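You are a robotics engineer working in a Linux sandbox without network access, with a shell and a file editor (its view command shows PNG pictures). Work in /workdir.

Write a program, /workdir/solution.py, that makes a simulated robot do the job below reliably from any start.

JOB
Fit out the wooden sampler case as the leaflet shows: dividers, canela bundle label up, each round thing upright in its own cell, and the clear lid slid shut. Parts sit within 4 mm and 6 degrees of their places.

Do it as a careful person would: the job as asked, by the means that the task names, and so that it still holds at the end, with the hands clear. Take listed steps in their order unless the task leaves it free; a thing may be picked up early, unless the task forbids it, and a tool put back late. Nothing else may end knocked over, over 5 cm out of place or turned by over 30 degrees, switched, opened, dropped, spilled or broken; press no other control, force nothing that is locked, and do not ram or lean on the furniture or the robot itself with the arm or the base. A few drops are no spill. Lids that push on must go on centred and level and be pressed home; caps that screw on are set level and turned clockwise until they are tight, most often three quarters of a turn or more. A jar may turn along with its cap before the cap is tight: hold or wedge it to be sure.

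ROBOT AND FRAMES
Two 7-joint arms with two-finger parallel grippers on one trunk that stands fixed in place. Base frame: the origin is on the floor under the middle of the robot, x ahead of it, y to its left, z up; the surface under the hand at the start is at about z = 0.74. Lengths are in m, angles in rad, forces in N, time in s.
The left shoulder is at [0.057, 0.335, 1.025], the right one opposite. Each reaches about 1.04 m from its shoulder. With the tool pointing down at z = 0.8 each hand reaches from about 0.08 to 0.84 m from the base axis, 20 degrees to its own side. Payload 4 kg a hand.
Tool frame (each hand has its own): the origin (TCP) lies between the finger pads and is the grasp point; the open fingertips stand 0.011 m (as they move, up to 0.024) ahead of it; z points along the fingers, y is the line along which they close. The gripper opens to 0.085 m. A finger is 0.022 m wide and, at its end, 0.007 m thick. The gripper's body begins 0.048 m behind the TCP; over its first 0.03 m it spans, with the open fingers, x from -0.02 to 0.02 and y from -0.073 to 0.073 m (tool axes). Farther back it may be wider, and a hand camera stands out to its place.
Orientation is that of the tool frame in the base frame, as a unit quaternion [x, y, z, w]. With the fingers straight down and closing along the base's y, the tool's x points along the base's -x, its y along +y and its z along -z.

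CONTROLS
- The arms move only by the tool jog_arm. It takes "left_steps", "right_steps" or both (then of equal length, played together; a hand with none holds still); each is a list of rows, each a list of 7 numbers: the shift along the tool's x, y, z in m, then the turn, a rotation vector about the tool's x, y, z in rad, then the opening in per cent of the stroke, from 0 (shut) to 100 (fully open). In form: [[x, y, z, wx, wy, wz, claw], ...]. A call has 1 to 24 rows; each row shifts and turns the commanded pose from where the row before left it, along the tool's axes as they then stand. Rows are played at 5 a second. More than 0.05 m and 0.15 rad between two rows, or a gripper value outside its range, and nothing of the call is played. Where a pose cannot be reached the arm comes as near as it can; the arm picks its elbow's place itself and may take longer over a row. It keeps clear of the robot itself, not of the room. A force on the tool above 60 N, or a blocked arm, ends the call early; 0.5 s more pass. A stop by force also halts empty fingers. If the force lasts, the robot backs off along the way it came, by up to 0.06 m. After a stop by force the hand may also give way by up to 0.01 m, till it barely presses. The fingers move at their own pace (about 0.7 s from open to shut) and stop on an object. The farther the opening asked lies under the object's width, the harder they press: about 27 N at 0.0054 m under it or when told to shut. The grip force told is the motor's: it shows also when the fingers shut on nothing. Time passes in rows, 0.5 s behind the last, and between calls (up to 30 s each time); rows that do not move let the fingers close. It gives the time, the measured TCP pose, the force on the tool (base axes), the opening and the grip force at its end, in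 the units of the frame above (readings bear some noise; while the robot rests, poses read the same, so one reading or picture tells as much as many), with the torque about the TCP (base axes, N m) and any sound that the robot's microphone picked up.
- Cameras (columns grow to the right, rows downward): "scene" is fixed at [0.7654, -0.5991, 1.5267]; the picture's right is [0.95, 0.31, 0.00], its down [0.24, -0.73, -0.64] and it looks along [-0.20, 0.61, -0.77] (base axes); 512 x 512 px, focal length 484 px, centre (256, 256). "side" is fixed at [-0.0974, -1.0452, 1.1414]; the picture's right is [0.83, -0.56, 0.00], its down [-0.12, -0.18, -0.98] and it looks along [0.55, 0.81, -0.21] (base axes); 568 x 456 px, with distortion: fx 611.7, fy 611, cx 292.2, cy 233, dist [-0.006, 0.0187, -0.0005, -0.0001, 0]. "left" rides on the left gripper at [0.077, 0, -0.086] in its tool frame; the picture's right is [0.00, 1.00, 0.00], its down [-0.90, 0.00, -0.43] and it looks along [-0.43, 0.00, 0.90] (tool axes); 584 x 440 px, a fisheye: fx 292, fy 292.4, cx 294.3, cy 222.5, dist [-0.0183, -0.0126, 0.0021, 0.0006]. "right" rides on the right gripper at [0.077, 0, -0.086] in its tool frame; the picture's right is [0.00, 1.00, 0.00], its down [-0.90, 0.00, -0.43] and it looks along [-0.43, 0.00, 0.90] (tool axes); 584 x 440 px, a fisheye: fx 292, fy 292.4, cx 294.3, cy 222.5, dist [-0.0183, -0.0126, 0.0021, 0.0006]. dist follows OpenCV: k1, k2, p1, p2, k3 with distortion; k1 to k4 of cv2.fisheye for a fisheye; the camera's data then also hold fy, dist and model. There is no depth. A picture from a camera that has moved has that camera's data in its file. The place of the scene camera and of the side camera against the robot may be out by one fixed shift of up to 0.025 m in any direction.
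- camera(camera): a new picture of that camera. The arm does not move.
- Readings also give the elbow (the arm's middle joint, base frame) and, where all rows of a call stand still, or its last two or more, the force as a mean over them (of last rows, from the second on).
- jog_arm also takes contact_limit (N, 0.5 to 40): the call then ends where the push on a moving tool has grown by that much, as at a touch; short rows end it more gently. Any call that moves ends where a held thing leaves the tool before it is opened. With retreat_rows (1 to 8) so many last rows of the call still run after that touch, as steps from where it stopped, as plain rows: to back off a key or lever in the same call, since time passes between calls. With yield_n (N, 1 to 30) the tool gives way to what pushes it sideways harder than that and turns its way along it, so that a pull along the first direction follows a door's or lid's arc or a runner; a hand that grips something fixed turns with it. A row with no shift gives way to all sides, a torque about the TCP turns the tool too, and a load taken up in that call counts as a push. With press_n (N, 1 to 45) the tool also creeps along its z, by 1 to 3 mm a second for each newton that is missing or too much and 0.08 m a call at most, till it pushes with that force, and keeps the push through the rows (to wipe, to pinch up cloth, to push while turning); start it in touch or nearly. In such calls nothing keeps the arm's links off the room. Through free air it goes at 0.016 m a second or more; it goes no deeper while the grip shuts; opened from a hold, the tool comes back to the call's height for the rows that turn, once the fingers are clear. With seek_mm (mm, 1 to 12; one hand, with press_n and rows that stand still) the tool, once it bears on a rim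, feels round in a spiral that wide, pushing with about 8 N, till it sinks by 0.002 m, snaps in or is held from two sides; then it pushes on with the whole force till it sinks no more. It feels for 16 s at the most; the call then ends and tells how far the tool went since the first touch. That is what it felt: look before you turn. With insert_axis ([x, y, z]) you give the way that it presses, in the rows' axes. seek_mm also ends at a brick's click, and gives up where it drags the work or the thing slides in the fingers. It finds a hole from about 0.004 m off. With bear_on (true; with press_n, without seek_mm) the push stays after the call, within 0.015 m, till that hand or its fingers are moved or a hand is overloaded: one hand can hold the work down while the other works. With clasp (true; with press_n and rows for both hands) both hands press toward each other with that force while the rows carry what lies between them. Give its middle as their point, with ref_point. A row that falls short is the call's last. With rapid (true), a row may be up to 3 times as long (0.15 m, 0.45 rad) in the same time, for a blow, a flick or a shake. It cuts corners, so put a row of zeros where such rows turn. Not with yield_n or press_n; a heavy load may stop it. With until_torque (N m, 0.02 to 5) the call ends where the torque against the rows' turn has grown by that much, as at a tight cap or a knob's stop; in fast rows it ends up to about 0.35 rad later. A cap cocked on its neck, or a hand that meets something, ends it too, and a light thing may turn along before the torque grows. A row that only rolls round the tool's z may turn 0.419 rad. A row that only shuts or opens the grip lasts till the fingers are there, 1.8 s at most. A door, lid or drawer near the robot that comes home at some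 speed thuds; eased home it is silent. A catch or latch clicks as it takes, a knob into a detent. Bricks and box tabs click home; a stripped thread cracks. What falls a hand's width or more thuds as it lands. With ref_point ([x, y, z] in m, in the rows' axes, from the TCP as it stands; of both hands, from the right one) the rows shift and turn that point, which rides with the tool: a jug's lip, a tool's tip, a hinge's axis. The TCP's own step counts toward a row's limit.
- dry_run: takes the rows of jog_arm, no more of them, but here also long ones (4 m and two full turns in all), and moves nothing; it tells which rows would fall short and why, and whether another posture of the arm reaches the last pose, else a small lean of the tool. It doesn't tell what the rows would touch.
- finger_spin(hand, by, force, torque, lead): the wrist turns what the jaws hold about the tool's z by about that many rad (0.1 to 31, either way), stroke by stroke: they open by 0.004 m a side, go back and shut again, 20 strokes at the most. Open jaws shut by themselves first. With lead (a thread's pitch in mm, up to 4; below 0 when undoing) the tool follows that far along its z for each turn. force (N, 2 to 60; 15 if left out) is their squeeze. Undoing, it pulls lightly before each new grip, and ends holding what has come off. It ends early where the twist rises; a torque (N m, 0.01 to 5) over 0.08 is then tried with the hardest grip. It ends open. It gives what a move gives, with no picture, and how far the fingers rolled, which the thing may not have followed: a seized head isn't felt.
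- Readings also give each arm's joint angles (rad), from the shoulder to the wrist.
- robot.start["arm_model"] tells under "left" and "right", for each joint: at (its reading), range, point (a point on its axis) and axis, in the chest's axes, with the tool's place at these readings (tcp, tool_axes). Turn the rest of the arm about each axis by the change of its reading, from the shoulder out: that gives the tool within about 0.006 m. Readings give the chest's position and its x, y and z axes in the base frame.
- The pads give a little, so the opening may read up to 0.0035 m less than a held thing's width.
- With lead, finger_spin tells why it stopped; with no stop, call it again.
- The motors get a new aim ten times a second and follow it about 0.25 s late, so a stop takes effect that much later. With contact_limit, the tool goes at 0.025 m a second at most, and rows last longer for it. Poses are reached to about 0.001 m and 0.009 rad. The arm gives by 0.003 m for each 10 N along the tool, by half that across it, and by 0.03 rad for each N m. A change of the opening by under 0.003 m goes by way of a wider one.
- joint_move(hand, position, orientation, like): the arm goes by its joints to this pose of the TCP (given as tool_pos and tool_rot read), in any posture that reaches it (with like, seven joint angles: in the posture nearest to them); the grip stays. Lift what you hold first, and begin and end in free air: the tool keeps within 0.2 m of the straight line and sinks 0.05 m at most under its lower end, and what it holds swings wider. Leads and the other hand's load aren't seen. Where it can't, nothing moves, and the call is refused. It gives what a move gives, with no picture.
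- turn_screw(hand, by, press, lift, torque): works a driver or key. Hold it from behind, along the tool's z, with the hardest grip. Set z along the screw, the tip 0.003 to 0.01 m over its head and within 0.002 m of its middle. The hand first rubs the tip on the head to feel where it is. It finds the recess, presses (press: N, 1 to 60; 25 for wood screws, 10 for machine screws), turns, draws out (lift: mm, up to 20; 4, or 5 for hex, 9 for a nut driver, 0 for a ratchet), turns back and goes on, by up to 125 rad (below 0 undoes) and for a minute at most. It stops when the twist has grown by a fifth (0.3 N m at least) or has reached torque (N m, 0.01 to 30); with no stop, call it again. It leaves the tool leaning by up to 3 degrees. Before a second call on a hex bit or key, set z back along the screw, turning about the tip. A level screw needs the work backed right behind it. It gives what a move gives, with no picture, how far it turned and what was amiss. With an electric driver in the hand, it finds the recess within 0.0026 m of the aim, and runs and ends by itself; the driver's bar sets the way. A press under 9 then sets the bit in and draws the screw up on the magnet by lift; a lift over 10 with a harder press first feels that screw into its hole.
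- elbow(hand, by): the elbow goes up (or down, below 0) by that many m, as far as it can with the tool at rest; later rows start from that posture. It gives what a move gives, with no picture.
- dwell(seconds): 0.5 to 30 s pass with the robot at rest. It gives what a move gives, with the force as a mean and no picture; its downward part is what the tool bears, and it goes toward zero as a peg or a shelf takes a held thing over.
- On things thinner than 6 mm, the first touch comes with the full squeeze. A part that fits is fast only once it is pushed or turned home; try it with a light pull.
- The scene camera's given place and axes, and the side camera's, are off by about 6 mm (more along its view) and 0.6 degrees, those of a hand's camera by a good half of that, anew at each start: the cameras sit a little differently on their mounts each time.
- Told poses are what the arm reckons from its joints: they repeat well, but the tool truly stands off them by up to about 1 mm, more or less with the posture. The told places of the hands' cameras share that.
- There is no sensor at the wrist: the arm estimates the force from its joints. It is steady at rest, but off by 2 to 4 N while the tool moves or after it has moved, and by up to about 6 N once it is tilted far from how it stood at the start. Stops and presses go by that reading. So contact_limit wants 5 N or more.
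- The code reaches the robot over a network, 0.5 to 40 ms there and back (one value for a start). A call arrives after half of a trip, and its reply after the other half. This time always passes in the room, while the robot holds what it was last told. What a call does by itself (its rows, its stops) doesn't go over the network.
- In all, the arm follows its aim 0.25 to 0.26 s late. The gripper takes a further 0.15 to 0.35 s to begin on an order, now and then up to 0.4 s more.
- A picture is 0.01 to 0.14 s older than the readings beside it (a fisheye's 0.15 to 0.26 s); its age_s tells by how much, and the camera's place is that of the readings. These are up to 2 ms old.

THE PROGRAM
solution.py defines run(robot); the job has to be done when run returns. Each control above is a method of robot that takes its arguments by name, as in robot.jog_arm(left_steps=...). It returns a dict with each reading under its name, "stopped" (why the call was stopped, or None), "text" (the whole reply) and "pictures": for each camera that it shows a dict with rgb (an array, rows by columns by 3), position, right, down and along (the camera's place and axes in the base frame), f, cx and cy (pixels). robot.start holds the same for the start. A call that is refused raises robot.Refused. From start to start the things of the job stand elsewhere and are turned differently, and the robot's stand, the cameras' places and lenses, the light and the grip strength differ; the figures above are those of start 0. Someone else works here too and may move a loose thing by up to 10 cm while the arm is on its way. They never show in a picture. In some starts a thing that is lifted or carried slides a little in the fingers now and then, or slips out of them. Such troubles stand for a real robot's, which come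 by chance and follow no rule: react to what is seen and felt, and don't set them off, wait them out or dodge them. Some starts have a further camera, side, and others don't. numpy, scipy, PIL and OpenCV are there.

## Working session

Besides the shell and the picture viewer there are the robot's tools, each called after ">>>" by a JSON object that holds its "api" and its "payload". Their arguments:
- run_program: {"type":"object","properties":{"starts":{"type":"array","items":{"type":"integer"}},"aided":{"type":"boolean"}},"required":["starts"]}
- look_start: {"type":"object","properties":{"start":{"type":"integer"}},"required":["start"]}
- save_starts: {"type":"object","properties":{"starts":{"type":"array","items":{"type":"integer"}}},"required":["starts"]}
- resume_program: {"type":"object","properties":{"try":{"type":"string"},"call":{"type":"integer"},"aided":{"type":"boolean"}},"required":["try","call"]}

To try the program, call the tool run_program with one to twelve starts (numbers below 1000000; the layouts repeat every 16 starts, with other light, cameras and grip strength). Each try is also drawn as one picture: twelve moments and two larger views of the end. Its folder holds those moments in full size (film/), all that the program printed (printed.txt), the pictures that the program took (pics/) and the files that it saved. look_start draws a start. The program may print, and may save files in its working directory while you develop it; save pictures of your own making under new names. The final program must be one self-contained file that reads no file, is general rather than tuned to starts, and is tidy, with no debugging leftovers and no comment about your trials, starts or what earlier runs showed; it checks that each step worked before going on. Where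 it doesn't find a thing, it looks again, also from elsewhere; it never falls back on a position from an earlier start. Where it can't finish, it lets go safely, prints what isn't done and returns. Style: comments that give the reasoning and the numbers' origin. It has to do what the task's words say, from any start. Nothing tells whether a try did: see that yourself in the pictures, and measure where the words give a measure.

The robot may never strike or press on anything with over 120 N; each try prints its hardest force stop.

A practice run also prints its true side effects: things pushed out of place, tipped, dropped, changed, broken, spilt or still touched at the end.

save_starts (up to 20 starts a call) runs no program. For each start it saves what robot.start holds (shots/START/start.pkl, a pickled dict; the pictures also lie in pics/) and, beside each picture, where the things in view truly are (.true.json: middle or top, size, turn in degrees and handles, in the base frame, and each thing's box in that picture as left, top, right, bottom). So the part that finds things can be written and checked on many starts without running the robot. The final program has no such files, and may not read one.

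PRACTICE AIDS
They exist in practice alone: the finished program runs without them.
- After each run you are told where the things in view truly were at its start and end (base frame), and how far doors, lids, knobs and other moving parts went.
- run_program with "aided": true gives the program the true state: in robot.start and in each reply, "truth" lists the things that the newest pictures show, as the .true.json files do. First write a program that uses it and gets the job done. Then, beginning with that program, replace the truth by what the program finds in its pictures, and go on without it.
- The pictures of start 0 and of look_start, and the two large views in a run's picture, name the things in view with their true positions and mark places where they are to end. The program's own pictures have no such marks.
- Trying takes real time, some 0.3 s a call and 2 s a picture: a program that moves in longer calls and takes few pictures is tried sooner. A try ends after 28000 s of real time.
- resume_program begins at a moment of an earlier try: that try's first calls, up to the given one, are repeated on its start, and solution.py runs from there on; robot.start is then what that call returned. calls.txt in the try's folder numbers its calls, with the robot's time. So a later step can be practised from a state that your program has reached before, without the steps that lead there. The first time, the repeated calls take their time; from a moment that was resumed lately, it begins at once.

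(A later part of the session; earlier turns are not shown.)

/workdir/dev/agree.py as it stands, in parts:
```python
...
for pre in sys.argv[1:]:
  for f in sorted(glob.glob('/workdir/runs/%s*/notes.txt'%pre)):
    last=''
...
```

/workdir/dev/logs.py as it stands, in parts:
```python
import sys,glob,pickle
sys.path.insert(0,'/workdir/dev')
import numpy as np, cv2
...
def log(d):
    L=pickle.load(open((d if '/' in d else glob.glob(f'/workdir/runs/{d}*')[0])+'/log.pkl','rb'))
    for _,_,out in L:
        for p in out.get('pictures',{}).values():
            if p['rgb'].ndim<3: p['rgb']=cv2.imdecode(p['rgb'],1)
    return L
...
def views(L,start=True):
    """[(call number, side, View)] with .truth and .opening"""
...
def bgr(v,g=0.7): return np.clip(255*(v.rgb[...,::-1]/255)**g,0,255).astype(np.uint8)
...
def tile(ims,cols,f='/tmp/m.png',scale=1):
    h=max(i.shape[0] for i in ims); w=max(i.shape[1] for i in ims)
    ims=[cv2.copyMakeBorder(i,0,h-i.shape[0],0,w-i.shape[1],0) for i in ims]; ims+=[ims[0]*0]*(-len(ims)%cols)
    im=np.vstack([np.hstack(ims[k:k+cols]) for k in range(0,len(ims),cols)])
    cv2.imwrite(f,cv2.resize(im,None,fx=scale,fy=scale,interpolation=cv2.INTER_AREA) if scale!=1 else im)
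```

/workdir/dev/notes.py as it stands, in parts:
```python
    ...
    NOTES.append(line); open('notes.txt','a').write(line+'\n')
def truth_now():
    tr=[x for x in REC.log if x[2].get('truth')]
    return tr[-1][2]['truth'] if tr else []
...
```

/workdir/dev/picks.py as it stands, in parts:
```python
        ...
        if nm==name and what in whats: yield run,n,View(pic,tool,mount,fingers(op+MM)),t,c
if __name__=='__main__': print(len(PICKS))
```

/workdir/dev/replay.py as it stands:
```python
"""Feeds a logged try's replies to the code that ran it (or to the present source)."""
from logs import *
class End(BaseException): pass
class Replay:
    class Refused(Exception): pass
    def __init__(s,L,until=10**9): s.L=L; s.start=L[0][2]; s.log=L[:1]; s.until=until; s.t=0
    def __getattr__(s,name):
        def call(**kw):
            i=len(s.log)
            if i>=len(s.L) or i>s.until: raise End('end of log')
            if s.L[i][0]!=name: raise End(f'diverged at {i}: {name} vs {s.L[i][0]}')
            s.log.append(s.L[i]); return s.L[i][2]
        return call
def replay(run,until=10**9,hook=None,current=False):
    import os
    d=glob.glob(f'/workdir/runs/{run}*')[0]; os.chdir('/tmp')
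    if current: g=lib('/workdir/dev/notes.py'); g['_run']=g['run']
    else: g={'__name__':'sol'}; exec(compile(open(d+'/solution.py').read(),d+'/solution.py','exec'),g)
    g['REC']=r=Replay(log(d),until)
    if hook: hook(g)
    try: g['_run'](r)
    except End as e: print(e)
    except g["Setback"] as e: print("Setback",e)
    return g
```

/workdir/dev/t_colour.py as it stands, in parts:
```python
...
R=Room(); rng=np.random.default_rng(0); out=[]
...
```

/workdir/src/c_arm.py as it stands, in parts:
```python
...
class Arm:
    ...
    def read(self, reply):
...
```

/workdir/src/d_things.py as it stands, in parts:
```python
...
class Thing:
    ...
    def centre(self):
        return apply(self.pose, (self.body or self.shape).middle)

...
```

>>> {"api": "run_program", "payload": {"starts": [128,129,130,131,132], "aided": true}}

```text
start 128: the program ran to its end; ended at 267 s after 125 calls; force stops 0; side effects: none; picture: runs/025_start128/film.png
truly, at the start (base frame, m): wooden sampler case middle [0.62, 0.006, 0.768], turned 24.0 degrees; plain long divider middle [0.706, 0.334, 0.76], turned -83.0 degrees; slotted long divider middle [0.67, 0.33, 0.76], turned -83.0 degrees; short divider middle [0.634, 0.326, 0.76], turned -83.0 degrees; short divider middle [0.598, 0.321, 0.76], turned -83.0 degrees; copal resin tin middle [0.511, 0.448, 0.756], turned 83.0 degrees; mirra resin tin middle [0.421, 0.231, 0.756], turned -121.0 degrees; rosa resin tin middle [0.437, 0.092, 0.756], turned -15.0 degrees; champa cone tub middle [0.539, 0.172, 0.758], turned -95.0 degrees; clay cone burner middle [0.484, 0.339, 0.755], turned 93.0 degrees; pino cone tub middle [0.776, 0.376, 0.758], turned 115.0 degrees; canela bar bundle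 middle [0.761, -0.205, 0.757], turned -86.0 degrees; clear sliding lid middle [0.531, -0.276, 0.749], turned 123.0 degrees; divider holder middle [0.652, 0.328, 0.748], turned -83.0 degrees
truly, at the end (base frame, m): wooden sampler case middle [0.619, 0.005, 0.768], turned 24.0 degrees; plain long divider middle [0.604, 0.039, 0.758], turned 24.0 degrees; slotted long divider middle [0.627, -0.013, 0.758], turned 24.0 degrees; short divider middle [0.61, -0.021, 0.77], turned -66.0 degrees; short divider middle [0.598, 0.321, 0.76], turned -83.0 degrees; copal resin tin middle [0.511, 0.448, 0.756], turned 83.0 degrees; mirra resin tin middle [0.421, 0.231, 0.756], turned -121.0 degrees; rosa resin tin middle [0.437, 0.092, 0.756], turned -15.0 degrees; champa cone tub middle [0.539, 0.172, 0.758], turned -95.0 degrees; clay cone burner middle [0.484, 0.339, 0.755], turned 93.0 degrees; pino cone tub middle [0.776, 0.376, 0.758], turned 115.0 degrees; canela bar bundle middle [0.595, 0.059, 0.763], turned -66.0 degrees; clear sliding lid middle [0.531, -0.276, 0.749], turned 123.0 degrees; rosa bar bundle middle [0.513, -0.687, 0.753], turned -90.0 degrees; pino bar bundle middle [0.513, -0.753, 0.753], turned -90.0 degrees; divider holder middle [0.652, 0.328, 0.748], turned -83.0 degrees
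case [[0.98, 0.78], [0.98, 0.75]]
misfit 0.071
Setback: the left short divider DROPPED 25. 111
  116 located  left short d  err[ -0.1  -0.4   0.3] yaw   -0 tilt 0/1
  pinch left w4 lean 0 spare 16 [-0.  0. -1.] [-25.   0.   1.]
Setback: no free place for the left short divider. 121
Setback: no free place for the left short divider. 122
Setback: no free place for the left short divider. 122
Setback: no free place for the left short divider. 122
Setback: no free place for the left short divider. 122
Setback: no free place for the left short divider. 122
Setback: no free place for the left short divider. 122
Setback: no free place for the left short divider. 122
Setback: no free place for the left short divider. 122
Setback: no free place for the left short divider. 122
Setback: no free place for the left short divider. 122
Setback: no free place for the left short divider. 122
Setback: no free place for the left short divider. 122
Setback: no free place for the left short divider. 122
Setback: no free place for the left short divider. 122
Setback: no free place for the left short divider. 122
Not in place: left short divider, right short divider, copal tin, mirra tin, rosa tin, champa tub, clay burner, pino tub, lid.
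calls 126 t 266.9

start 129: the program ran to its end; ended at 1284 s after 641 calls; force stops 0; side effects: none; picture: runs/025_start129/film.png
truly, at the start (base frame, m): wooden sampler case middle [0.519, 0.108, 0.768], turned -64.0 degrees; plain long divider middle [0.666, 0.402, 0.76], turned -87.0 degrees; slotted long divider middle [0.63, 0.4, 0.76], turned -87.0 degrees; short divider middle [0.594, 0.399, 0.76], turned -87.0 degrees; short divider middle [0.558, 0.397, 0.76], turned -87.0 degrees; copal resin tin middle [0.579, 0.293, 0.756], turned -24.0 degrees; mirra resin tin middle [0.523, 0.536, 0.756], turned -109.0 degrees; rosa resin tin middle [0.448, 0.518, 0.756], turned 62.0 degrees; champa cone tub middle [0.712, 0.18, 0.758], turned 152.0 degrees; clay cone burner middle [0.469, 0.353, 0.755], turned -76.0 degrees; pino cone tub middle [0.451, 0.452, 0.758], turned 173.0 degrees; canela bar bundle middle [0.68, -0.171, 0.757], turned -68.0 degrees; clear sliding lid middle [0.492, -0.161, 0.749], turned -92.0 degrees; divider holder middle [0.612, 0.399, 0.748], turned -87.0 degrees
truly, at the end (base frame, m): wooden sampler case middle [0.521, 0.105, 0.768], turned -64.0 degrees; plain long divider middle [0.554, 0.121, 0.758], turned 116.0 degrees; slotted long divider middle [0.502, 0.096, 0.758], turned 116.0 degrees; short divider middle [0.539, 0.233, 0.752], turned -155.0 degrees; short divider middle [0.558, 0.397, 0.76], turned -87.0 degrees; copal resin tin middle [0.579, 0.293, 0.756], turned -24.0 degrees; mirra resin tin middle [0.523, 0.536, 0.756], turned -109.0 degrees; rosa resin tin middle [0.448, 0.518, 0.756], turned 62.0 degrees; champa cone tub middle [0.712, 0.18, 0.758], turned 152.0 degrees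; clay cone burner middle [0.469, 0.353, 0.755], turned -76.0 degrees; pino cone tub middle [0.451, 0.452, 0.758], turned 173.0 degrees; canela bar bundle middle [0.572, 0.132, 0.763], turned -154.0 degrees; clear sliding lid middle [0.492, -0.161, 0.749], turned -92.0 degrees; rosa bar bundle middle [0.513, -0.637, 0.753], turned -90.0 degrees; pino bar bundle middle [0.513, -0.703, 0.753], turned -90.0 degrees; divider holder middle [0.612, 0.399, 0.748], turned -87.0 degrees
case [[0.86, 0.98], [0.8, 0.99]]
misfit 0.037
Setback: the canela bundle DROPPED 74. 40
   47 located  canela bundl  err[ -4.3   0.0  -0.2] yaw   22 tilt 83/83
  pinch left w34 lean 0 spare 16 [0.32 0.95 0.  ] [27.  7. 17.]
Setback: the left short divider DROPPED 119. 160
Setback: the left short divider is nowhere to be seen. 188
Setback: the left short divider is nowhere to be seen. 224
Setback: the left short divider is nowhere to be seen. 257
Setback: the left short divider is nowhere to be seen. 287
Setback: the left short divider is nowhere to be seen. 323
Setback: the left short divider is nowhere to be seen. 353
Setback: the left short divider is nowhere to be seen. 383
Setback: the left short divider is nowhere to be seen. 419
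Setback: the left short divider is nowhere to be seen. 448
Setback: the left short divider is nowhere to be seen. 478
Setback: the left short divider is nowhere to be seen. 514
Setback: the left short divider is nowhere to be seen. 542
Setback: the left short divider is nowhere to be seen. 572
Setback: the left short divider is nowhere to be seen. 607
Setback: the left short divider is nowhere to be seen. 641
Not in place: left short divider, right short divider, copal tin, mirra tin, rosa tin, champa tub, clay burner, pino tub, lid.
calls 642 t 1284.5

start 130: the program ran to its end; ended at 1292 s after 598 calls; force stops 0; side effects: none; picture: runs/025_start130/film.png
truly, at the start (base frame, m): wooden sampler case middle [0.678, 0.021, 0.768], turned -92.0 degrees; plain long divider middle [0.661, 0.25, 0.76], turned -69.0 degrees; slotted long divider middle [0.627, 0.237, 0.76], turned -69.0 degrees; short divider middle [0.594, 0.224, 0.76], turned -69.0 degrees; short divider middle [0.56, 0.211, 0.76], turned -69.0 degrees; copal resin tin middle [0.576, 0.417, 0.756], turned -32.0 degrees; mirra resin tin middle [0.469, 0.344, 0.756], turned 23.0 degrees; rosa resin tin middle [0.461, 0.031, 0.756], turned 15.0 degrees; champa cone tub middle [0.484, 0.141, 0.758], turned -29.0 degrees; clay cone burner middle [0.484, 0.253, 0.755], turned 1.0 degrees; pino cone tub middle [0.546, 0.063, 0.758], turned 75.0 degrees; canela bar bundle middle [0.762, -0.295, 0.757], turned 118.0 degrees; clear sliding lid middle [0.492, -0.206, 0.749], turned -179.0 degrees; divider holder middle [0.61, 0.23, 0.748], turned -69.0 degrees
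truly, at the end (base frame, m): wooden sampler case middle [0.598, 0.021, 0.768], turned -93.0 degrees; plain long divider middle [0.629, 0.07, 0.793], turned -72.0 degrees; slotted long divider middle [0.627, 0.237, 0.76], turned -69.0 degrees; short divider middle [0.593, 0.224, 0.76], turned -69.0 degrees; short divider middle [0.56, 0.211, 0.76], turned -69.0 degrees; copal resin tin middle [0.576, 0.417, 0.756], turned -32.0 degrees; mirra resin tin middle [0.469, 0.344, 0.756], turned 23.0 degrees; rosa resin tin middle [0.461, 0.031, 0.756], turned 15.0 degrees; champa cone tub middle [0.484, 0.141, 0.758], turned -29.0 degrees; clay cone burner middle [0.484, 0.253, 0.755], turned 1.0 degrees; pino cone tub middle [0.723, 0.289, 0.758], turned 75.0 degrees; canela bar bundle middle [0.657, 0.02, 0.763], turned 177.0 degrees; clear sliding lid middle [0.492, -0.206, 0.749], turned -179.0 degrees; rosa bar bundle middle [0.513, -0.737, 0.753], turned -90.0 degrees; divider holder middle [0.61, 0.23, 0.748], turned -69.0 degrees; pino bar bundle middle [0.513, -0.803, 0.753], turned -90.0 degrees
case [[0.81, 0.92], [0.73, 0.92]]
misfit 0.048
canela bundle 9.9 site [  0.6    0.02 -92.41]
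Setback: the canela bundle DROPPED 18. 67
   72 located  canela bundl  err[ -0.3   0.1   0.0] yaw   -0 tilt 0/0
Setback: the plain long divider DROPPED 64. 93
Setback: the plain long divider is nowhere to be seen. 125
Setback: the plain long divider is nowhere to be seen. 158
Setback: the plain long divider is nowhere to be seen. 193
Setback: the plain long divider is nowhere to be seen. 226
Setback: the plain long divider is nowhere to be seen. 261
Setback: the plain long divider is nowhere to be seen. 295
Setback: the plain long divider is nowhere to be seen. 328
Setback: the plain long divider is nowhere to be seen. 359
Setback: the plain long divider is nowhere to be seen. 394
Setback: the plain long divider is nowhere to be seen. 427
Setback: the plain long divider is nowhere to be seen. 462
Setback: the plain long divider is nowhere to be seen. 496
Setback: the plain long divider is nowhere to be seen. 531
Setback: the plain long divider is nowhere to be seen. 564
Setback: the plain long divider is nowhere to be seen. 598
Not in place: plain long divider, slotted long divider, left short divider, right short divider, copal tin, mirra tin, rosa tin, champa tub, clay burner, pino tub, lid.
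calls 599 t 1292.2

start 131: the program ran to its end; ended at 1269 s after 644 calls; force stops 0; side effects: none; picture: runs/025_start131/film.png
truly, at the start (base frame, m): wooden sampler case middle [0.559, 0.012, 0.768], turned -94.0 degrees; plain long divider middle [0.581, 0.31, 0.76], turned -79.0 degrees; slotted long divider middle [0.546, 0.304, 0.76], turned -79.0 degrees; short divider middle [0.511, 0.297, 0.76], turned -79.0 degrees; short divider middle [0.475, 0.291, 0.76], turned -79.0 degrees; copal resin tin middle [0.357, 0.209, 0.756], turned 117.0 degrees; mirra resin tin middle [0.421, 0.119, 0.756], turned 14.0 degrees; rosa resin tin middle [0.367, 0.455, 0.756], turned 43.0 degrees; champa cone tub middle [0.472, 0.196, 0.758], turned 32.0 degrees; clay cone burner middle [0.374, 0.373, 0.755], turned 104.0 degrees; pino cone tub middle [0.396, -0.106, 0.758], turned 157.0 degrees; canela bar bundle middle [0.631, -0.227, 0.757], turned 177.0 degrees; clear sliding lid middle [0.443, -0.259, 0.749], turned -78.0 degrees; divider holder middle [0.528, 0.3, 0.748], turned -79.0 degrees; leaflet middle [0.768, 0.009, 0.873], turned -90.0 degrees
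truly, at the end (base frame, m): wooden sampler case middle [0.558, 0.009, 0.768], turned -94.0 degrees; plain long divider middle [0.595, 0.007, 0.758], turned 86.0 degrees; slotted long divider middle [0.538, 0.01, 0.758], turned -94.0 degrees; short divider middle [0.54, 0.042, 0.758], turned -4.0 degrees; short divider middle [0.541, 0.059, 0.77], turned 3.0 degrees; copal resin tin middle [0.357, 0.209, 0.756], turned 117.0 degrees; mirra resin tin middle [0.421, 0.119, 0.756], turned 14.0 degrees; rosa resin tin middle [0.367, 0.455, 0.756], turned 43.0 degrees; champa cone tub middle [0.472, 0.196, 0.758], turned 32.0 degrees; clay cone burner middle [0.374, 0.373, 0.755], turned 104.0 degrees; pino cone tub middle [0.396, -0.106, 0.758], turned 157.0 degrees; canela bar bundle middle [0.616, 0.005, 0.763], turned 176.0 degrees; clear sliding lid middle [0.443, -0.259, 0.749], turned -78.0 degrees; divider holder middle [0.528, 0.3, 0.748], turned -79.0 degrees; rosa bar bundle middle [0.413, -0.737, 0.753], turned -90.0 degrees; pino bar bundle middle [0.413, -0.803, 0.753], turned -90.0 degrees
case [[0.84, 0.97], [0.83, 0.94]]
misfit 0.068
Setback: the plain long divider DROPPED 114. 67
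   73 located  plain long d  err[  1.7  -0.8  -0.3] yaw   -0 tilt 96/82
  pinch left w24 lean 0 spare 16 [0.13 0.99 0.  ] [26.  1. 12.]
    == plain long d off [-0.7 -0.2  0. ] tilt 180 t 234
Setback: the slotted long divider DROPPED 11. 129
  135 located  slotted long  err[ -0.8   0.4   0.0] yaw    0 tilt 0/0
Setback: the right short divider DROPPED 102. 188
Setback: the right short divider is nowhere to be seen. 217
Setback: the right short divider is nowhere to be seen. 245
Setback: the right short divider is nowhere to be seen. 274
Setback: the right short divider is nowhere to be seen. 303
Setback: the right short divider is nowhere to be seen. 333
Setback: the right short divider is nowhere to be seen. 362
Setback: the right short divider is nowhere to be seen. 397
Setback: the right short divider is nowhere to be seen. 424
Setback: the right short divider is nowhere to be seen. 454
Setback: the right short divider is nowhere to be seen. 489
Setback: the right short divider is nowhere to be seen. 518
Setback: the right short divider is nowhere to be seen. 552
Setback: the right short divider is nowhere to be seen. 586
Setback: the right short divider is nowhere to be seen. 615
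Setback: the right short divider is nowhere to be seen. 644
Not in place: right short divider, copal tin, mirra tin, rosa tin, champa tub, clay burner, pino tub, lid.
calls 645 t 1269.1

start 132: the program ran to its end; ended at 1651 s after 792 calls; force stops 0; side effects: none; picture: runs/025_start132/film.png
truly, at the start (base frame, m): wooden sampler case middle [0.444, 0.056, 0.768], turned 179.0 degrees; plain long divider middle [0.66, 0.353, 0.76], turned -75.0 degrees; slotted long divider middle [0.625, 0.343, 0.76], turned -75.0 degrees; short divider middle [0.591, 0.334, 0.76], turned -75.0 degrees; short divider middle [0.556, 0.324, 0.76], turned -75.0 degrees; copal resin tin middle [0.429, 0.254, 0.756], turned 50.0 degrees; mirra resin tin middle [0.527, 0.188, 0.756], turned 89.0 degrees; rosa resin tin middle [0.64, 0.147, 0.756], turned -106.0 degrees; champa cone tub middle [0.664, 0.072, 0.758], turned -123.0 degrees; clay cone burner middle [0.495, 0.446, 0.755], turned 1.0 degrees; pino cone tub middle [0.391, 0.426, 0.758], turned -161.0 degrees; canela bar bundle middle [0.62, -0.131, 0.757], turned -12.0 degrees; clear sliding lid middle [0.442, -0.185, 0.749], turned 81.0 degrees; divider holder middle [0.608, 0.339, 0.748], turned -75.0 degrees
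truly, at the end (base frame, m): wooden sampler case middle [0.444, 0.053, 0.768], turned 179.0 degrees; plain long divider middle [0.443, 0.016, 0.758], turned -1.0 degrees; slotted long divider middle [0.445, 0.072, 0.758], turned 179.0 degrees; short divider middle [0.476, 0.072, 0.758], turned -91.0 degrees; short divider middle [0.413, 0.073, 0.758], turned -91.0 degrees; copal resin tin middle [0.507, 0.043, 0.762], turned 32.0 degrees; mirra resin tin middle [0.445, 0.044, 0.762], turned 87.0 degrees; rosa resin tin middle [0.379, 0.107, 0.762], turned -143.0 degrees; champa cone tub middle [0.664, 0.072, 0.758], turned -123.0 degrees; clay cone burner middle [0.495, 0.446, 0.755], turned 1.0 degrees; pino cone tub middle [0.391, 0.426, 0.758], turned -161.0 degrees; canela bar bundle middle [0.442, -0.006, 0.763], turned -91.0 degrees; clear sliding lid middle [0.442, -0.185, 0.749], turned 81.0 degrees; rosa bar bundle middle [0.463, -0.687, 0.753], turned -90.0 degrees; divider holder middle [0.608, 0.339, 0.748], turned -75.0 degrees; pino bar bundle middle [0.463, -0.753, 0.753], turned -90.0 degrees
case [[0.7, 1.0], [0.82, 1.0]]
misfit 0.048
Setback: the plain long divider DROPPED 0. 70
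   76 located  plain long d  err[  0.6   0.0  -0.4] yaw   -0 tilt 90/90
  pinch left w24 lean 0 spare 16 [-0. -1.  0.] [-25.  -1.  12.]
    == plain long d off [ 0.6 -0.2  0. ] tilt 180 t 236
Setback: the slotted long divider DROPPED 55. 134
  139 located  slotted long  err[ -0.2   0.5   1.1] yaw   -1 tilt 98/98
  pinch left w24 lean 0 spare 16 [ 0.07 -1.    0.  ] [25. -1. 12.]
Setback: the left arm stopped: stopped in row 10 (left hand): the arm was blocked; the commanded pose is now the measured one. 156
Setback: the left short divider DROPPED 82. 195
  200 located  left short d  err[ -0.9   0.1   1.2] yaw    1 tilt 12/12
  pinch left w4 lean 0 spare 16 [-0.2   0.   -0.98] [-27.   0.   1.]
Setback: the copal tin DROPPED 91. 257
  263 located  copal tin     err[  1.4   0.1   1.4] yaw   42 tilt 0/1
  pinch left w38 lean 0 spare 16 [-0.   -0.02 -1.  ] [-0. -0. 10.]
Setback: the mirra tin DROPPED 8. 299
  305 located  mirra tin     err[ -0.5  -0.5   0.5] yaw  -45 tilt 0/0
Setback: the rosa tin DROPPED 54. 322
Setback: the rosa tin is nowhere to be seen. 357
Setback: the rosa tin is nowhere to be seen. 386
Setback: the rosa tin is nowhere to be seen. 415
Setback: the rosa tin is nowhere to be seen. 451
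Setback: the rosa tin is nowhere to be seen. 480
Setback: the rosa tin is nowhere to be seen. 509
Setback: the rosa tin is nowhere to be seen. 545
Setback: the rosa tin is nowhere to be seen. 574
Setback: the rosa tin is nowhere to be seen. 603
Setback: the rosa tin is nowhere to be seen. 639
Setback: the rosa tin is nowhere to be seen. 668
Setback: the rosa tin is nowhere to be seen. 697
Setback: the rosa tin is nowhere to be seen. 733
Setback: the rosa tin is nowhere to be seen. 762
Setback: the rosa tin is nowhere to be seen. 792
Not in place: rosa tin, champa tub, clay burner, pino tub, lid.
calls 793 t 1650.5
```

```bash
cd /workdir; for s in 129 130 131 132; do echo $s; grep -B7 -m1 "nowhere" runs/025_start$s/notes.txt | cut -c1-130; done; cat > /tmp/mm.py <<'EOF'
import sys; sys.path.insert(0,'/workdir/dev')
from logs import *
ims=[]
for a in sys.argv[1:]:
    run,ns=a.split(':'); V={v.n:v for v in views(log(run),False)}
    for n in map(int,ns.split(',')):
        v=V[min(V,key=lambda k:abs(k-n))]; im=bgr(v)[:330,60:520].copy(); cv2.putText(im,run[9:]+' '+str(v.n),(4,20),0,.6,(0,255,255),2); ims.append(im)
tile(ims,min(3,len(ims)) if len(ims)!=4 else 2)
EOF
python3 /tmp/mm.py 025_start129:161,163 025_start130:94,96 025_start131:189 025_start132:323
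```

```text
129
151 watch    left short d 1.000 d[  0.3  -0.0   0.0   0.0   0.0   0.0] err[  0.2  -0.4   0.0] yaw   -0 tilt 0/0
155 bias     left short d 1.000 d[ -0.0  -0.0   0.2   0.0   0.0   0.0] err[ -0.2   0.0   0.2] yaw   -0 tilt 0/0
159 SETBACK the left short divider DROPPED 119
161 watch    case         0.976 d[  0.3   0.2   0.0   0.0   0.0  -0.1] err[ -0.6  -0.1   0.0] yaw    0 tilt 0/0
161 trace    left short d 0.583 d[ 23.4  22.8 -49.8 -51.9  10.0 -171.0] err[  7.3  -2.1  22.8] yaw    4 tilt 0/34
166 trace    left short d 0.540 d[-14.1   2.5 -19.6  50.4 -10.2 169.8] err[  0.8   0.9   1.0] yaw   -1 tilt 0/1
187 trace    left short d 0.272 d[ 27.0  20.5 -28.6   1.0 -159.1  -7.8] err[  9.0   1.7 -21.5] yaw    2 tilt 0/159
187 SETBACK the left short divider is nowhere to be seen
130
 88 bias     plain long d 0.875 d[ -0.2   0.0   0.1   0.0   0.0   0.0] err[ -0.5   0.4   0.1] yaw    0 tilt 0/0
 92 SETBACK the plain long divider DROPPED 64
 94 watch    case         0.944 d[ -0.1   0.4   0.0   0.0   0.0  -0.2] err[ -0.8   0.3   0.0] yaw    0 tilt 0/0
 94 trace    plain long d 0.791 d[-40.5   0.6 -33.8  82.9  10.0  -6.3] err[-28.9 -16.2  -0.9] yaw   -1 tilt 92/83
 98 trace    plain long d 0.532 d[ -6.4  10.9  24.7   5.5 -178.3 -20.6] err[ 35.5  -0.4  -0.2] yaw   -0 tilt 92/84
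119 trace    plain long d 0.411 d[-13.2   2.9 -26.5  92.7  13.0  -8.5] err[ -2.7  -6.3  -0.2] yaw    1 tilt 92/93
124 trace    plain long d 0.485 d[ -7.6   3.8   1.5   3.8   1.2 -175.0] err[ 11.0   1.7   1.8] yaw   -2 tilt 92/94
124 SETBACK the plain long divider is nowhere to be seen
131
178 watch    right short  0.953 d[  0.5   0.0   0.0   0.0   0.0  -0.0] err[  0.2   0.6   0.0] yaw   -0 tilt 0/0
183 bias     right short  0.981 d[ -0.9   0.0  -0.2   0.0   0.0   0.0] err[ -0.9  -0.3  -0.2] yaw   -0 tilt 0/0
187 SETBACK the right short divider DROPPED 102
189 watch    case         0.979 d[ -0.2   0.7   0.0   0.0   0.0   0.0] err[ -0.7   0.4   0.0] yaw    0 tilt 0/0
189 trace    right short  0.729 d[  7.6  17.3 -53.3  20.4   7.7 -159.3] err[  1.7  -1.1   3.7] yaw   -1 tilt 0/15
194 trace    right short  0.472 d[ -4.1  -0.6  19.6  -0.9 164.7   6.4] err[ -0.6  -0.8   0.4] yaw   -0 tilt 0/178
216 trace    right short  0.301 d[  5.2  21.3 -38.9 -25.2 168.5 -33.7] err[  0.3   3.3   4.1] yaw   -2 tilt 0/157
216 SETBACK the right short divider is nowhere to be seen
132
317 bias     rosa tin     0.940 d[ -2.1   0.0  -2.2   0.0   0.0   0.0] err[ -1.9   0.7  -1.7] yaw  -14 tilt 0/0
321 SETBACK the rosa tin DROPPED 54
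323 watch    case         0.990 d[ -0.2  -0.0   0.0   0.0   0.0   0.0] err[ -0.6  -0.3   0.0] yaw    0 tilt 0/0
323 trace    rosa tin     0.546 d[-55.9  17.8 -26.9 -162.8 -64.4  12.1] err[ -1.1  -3.0  -9.2] yaw  -29 tilt 180/171
328 trace    rosa tin     0.342 d[  4.4   3.5  41.4 -144.4 -106.1  15.4] err[ -0.7   1.3   0.5] yaw  -12 tilt 180/2
350 trace    rosa tin     0.271 d[-57.8  18.5 -33.7 158.6  60.6 -15.4] err[ -3.8   0.1  -2.2] yaw  -31 tilt 180/166
356 trace    rosa tin     0.221 d[  4.6  12.2  24.0 107.8 106.7 -45.4] err[  6.3  -0.5   4.6] yaw  -21 tilt 180/44
356 SETBACK the rosa tin is nowhere to be seen
```

View /tmp/m.png

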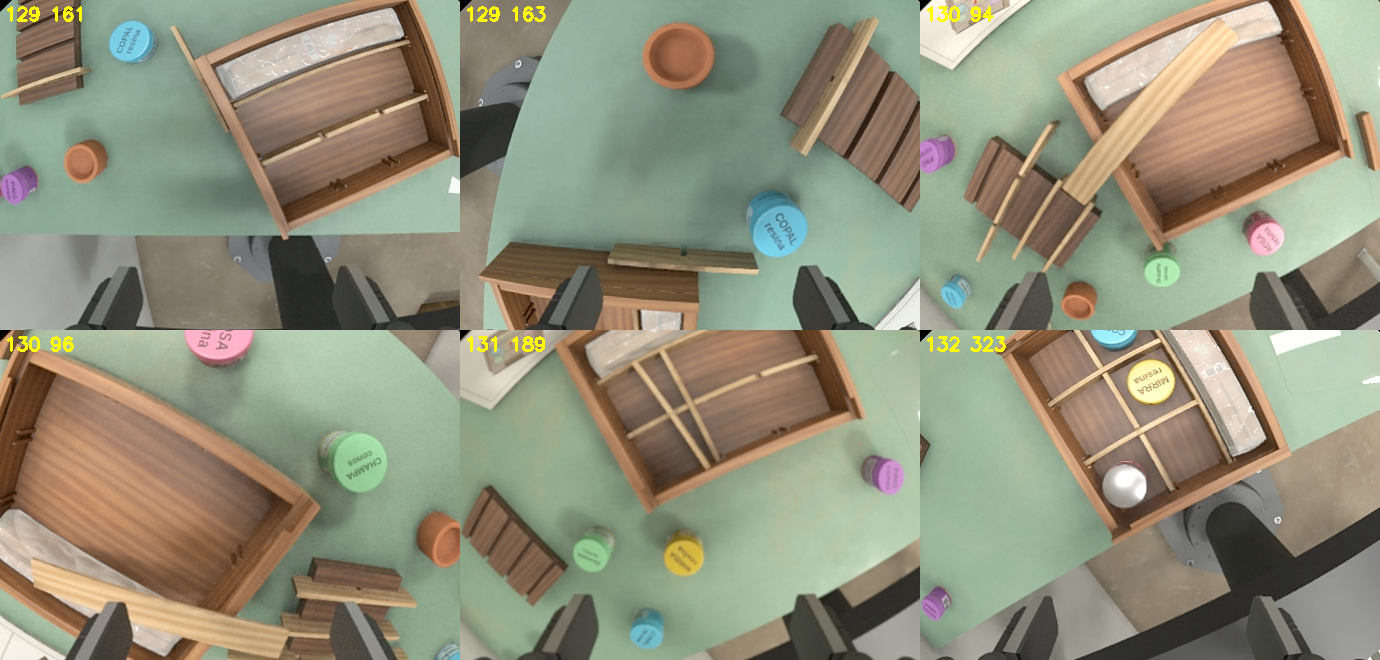

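```bash
cd /workdir; sed -n '/^class Shape/,$p' src/a_geometry.py; cat > dev/falls.py <<'EOF'
"""Caches the first traces after each fall (room state, views, truth): falls.py RUNPREFIX..."""
from replay import *
import os,io,contextlib
DIR='/tmp/falls'; os.makedirs(DIR,exist_ok=True)
def pack(v): return (dict(rgb=v.rgb.astype(np.uint8),f=v.focal[0],fy=v.focal[1],cx=v.centre[0],cy=v.centre[1],dist=v.dist),v.tool,v.mount.copy(),v.claw)
def collect(run):
    count={}
    def hook(g):
        Room=g['Room']; t0=Room.trace; A=g['Arm']; l0=A.look; sb=g['Setback'].__init__
        def look(s): v=l0(s); v.claw=s.opening+.001; return v
        A.look=look
        def init(s,m,lost=None):
            if 'nowhere' in m: raise End('')
            sb(s,m,lost)
        g['Setback'].__init__=init
        def trace(s,part,views,reach,sure):
            n=len(g['REC'].log)-1
            if reach<1:
                state={t.name:(t.pose,t.lost,t.fitted) for t in s.things}
                pickle.dump(dict(run=run,n=n,name=part.name,views=[pack(v) for v in views],reach=reach,sure=sure,state=state,area=s.area,truth=g['truth_now']()),open('%s/%s_%03d.pkl'%(DIR,run,n),'wb'))
            return t0(s,part,views,reach,sure)
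        Room.trace=trace
    with contextlib.redirect_stdout(io.StringIO()): replay(run,hook=hook)
def load(f,g):
    d=pickle.load(open(f,'rb')); R=g['Room'](); R.area=d['area']
    for t in R.things: t.pose,t.lost,t.fitted=d['state'][t.name]
    R.walls.pose=None
    d['views']=[g['View'](p,tool,m,g['fingers'](c)) for p,tool,m,c in d['views']]
    d['room']=R; d['part']=[p for p in R.parts if p.name==d['name']][0]
    return d
if __name__=='__main__':
    for pre in sys.argv[1:]:
        for d in sorted(glob.glob('/workdir/runs/%s*'%pre)):
            if os.path.exists(d+'/notes.txt') and ' trace ' in open(d+'/notes.txt').read(): collect(os.path.basename(d))
EOF
cd dev; (python3 falls.py 025 024 > /tmp/f1.log 2>&1 &); timeout 560 python3 falls.py 023_start8 023_start9 2>&1 | tail -3; ls /tmp/falls | wc -l; cat /tmp/f1.log
```

```text
class Shape:
    """A union of convex prisms (outline, from, to; in mm) drawn out along the third of `axes`.

    One description serves three ends: clearance, lines of sight and the edges a camera sees.
    With `limbs`, the lines along a round side count as edges where they form the outline.
    """

    def __init__(self, prisms, bevel=0.0, step=4, least=1, axes=np.eye(3), limbs=False, trusted=lambda points: True):
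        self.bevel = bevel * MM
        self.planes, self.parts, edges = [], [], []
        for outline, z0, z1 in prisms:
            skin = []
            corners = np.array(outline, float)
            ahead = np.roll(corners, -1, 0)
            if np.sum(corners[:, 0] * ahead[:, 1] - corners[:, 1] * ahead[:, 0]) < 0:
                corners = corners[::-1]
            corners = np.c_[corners, np.zeros(len(corners))]
            sides = np.roll(corners, -1, 0) - corners
            normals = unit(np.cross(sides, UP))
            self.planes.append((np.r_[normals, [UP, -UP]] @ axes,
                                np.r_[np.sum(normals * corners, 1), z1, -z0] * MM))
            for i, (corner, side) in enumerate(zip(corners, sides)):
                lines = [(corner + z1 * UP, side, UP), (corner + z0 * UP, side, -UP)]
                if limbs or normals[i] @ normals[i - 1] < 0.7:
                    lines.append((corner + z0 * UP, (z1 - z0) * UP, normals[i - 1]))
                for origin, run, other in lines:
                    count = max(least, int(np.ceil(np.linalg.norm(run) / step)))
                    edges += [(origin + run * (k + 0.5) / count, normals[i], other) for k in range(count)]
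                    skin += [origin + run * k / count for k in range(count)]
            self.parts.append(np.array(skin) @ axes * MM)
        points, first, second = np.array(edges).transpose(1, 0, 2) @ axes
        # An edge counts only where it can be trusted to show, and not where two prisms meet.
        real = np.ones(len(points), bool) & trusted(points)
        points = points * MM
        for a, b in ((first, second), (second, first)):
            for along in (-1, 1):
                real &= self.distance(points + 0.1 * MM * (a + along * b)) > 0
        self.edges = points[real], first[real], second[real]
        self.skin = np.concatenate(self.parts)
        self.middle = (self.skin.min(0) + self.skin.max(0)) / 2
        self.radius = np.linalg.norm(self.skin - self.middle, axis=1).max()

    def facets(self, count=120):
        """Points spread evenly over a convex shape's surface, and their outward normals."""
        hull = ConvexHull(self.skin)
        corners = self.skin[hull.simplices]
        areas = np.linalg.norm(np.cross(corners[:, 1] - corners[:, 0], corners[:, 2] - corners[:, 0]), axis=1)
        k = np.searchsorted(np.cumsum(areas), (np.arange(count) + 0.5) / count * areas.sum())
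        shares = np.random.default_rng(0).dirichlet((1, 1, 1), count)
        return np.einsum('ij,ijk->ik', shares, corners[k]), hull.equations[k, :3]

    def distance(self, points):
        """Distance from the surface (below 0 inside); near corners it errs on the safe side."""
        return np.min([(points @ A.T - b).max(-1) for A, b in self.planes], 0)

    def depth(self, point, direction):
        """How far it is from a point inside a single prism to its surface."""
        A, b = self.planes[0]
        return np.min((b - A @ point) / np.maximum(A @ direction, 1e-6))

    def blocks(self, eye, points, grow=0.0):
        """Whether the shape, grown by so much, stands between the eye and each point."""
        rays = points - eye
        blocked = np.zeros(len(points), bool)
        for A, b in self.planes:
            rate = rays @ A.T
            rate[np.abs(rate) < 1e-12] = 1e-12
            t = (b + grow - A @ eye) / rate
            enter = np.where(rate < 0, t, 0).max(1)
            leave = np.where(rate > 0, t, 1).min(1)
            blocked |= enter < leave
        return blocked
70
```

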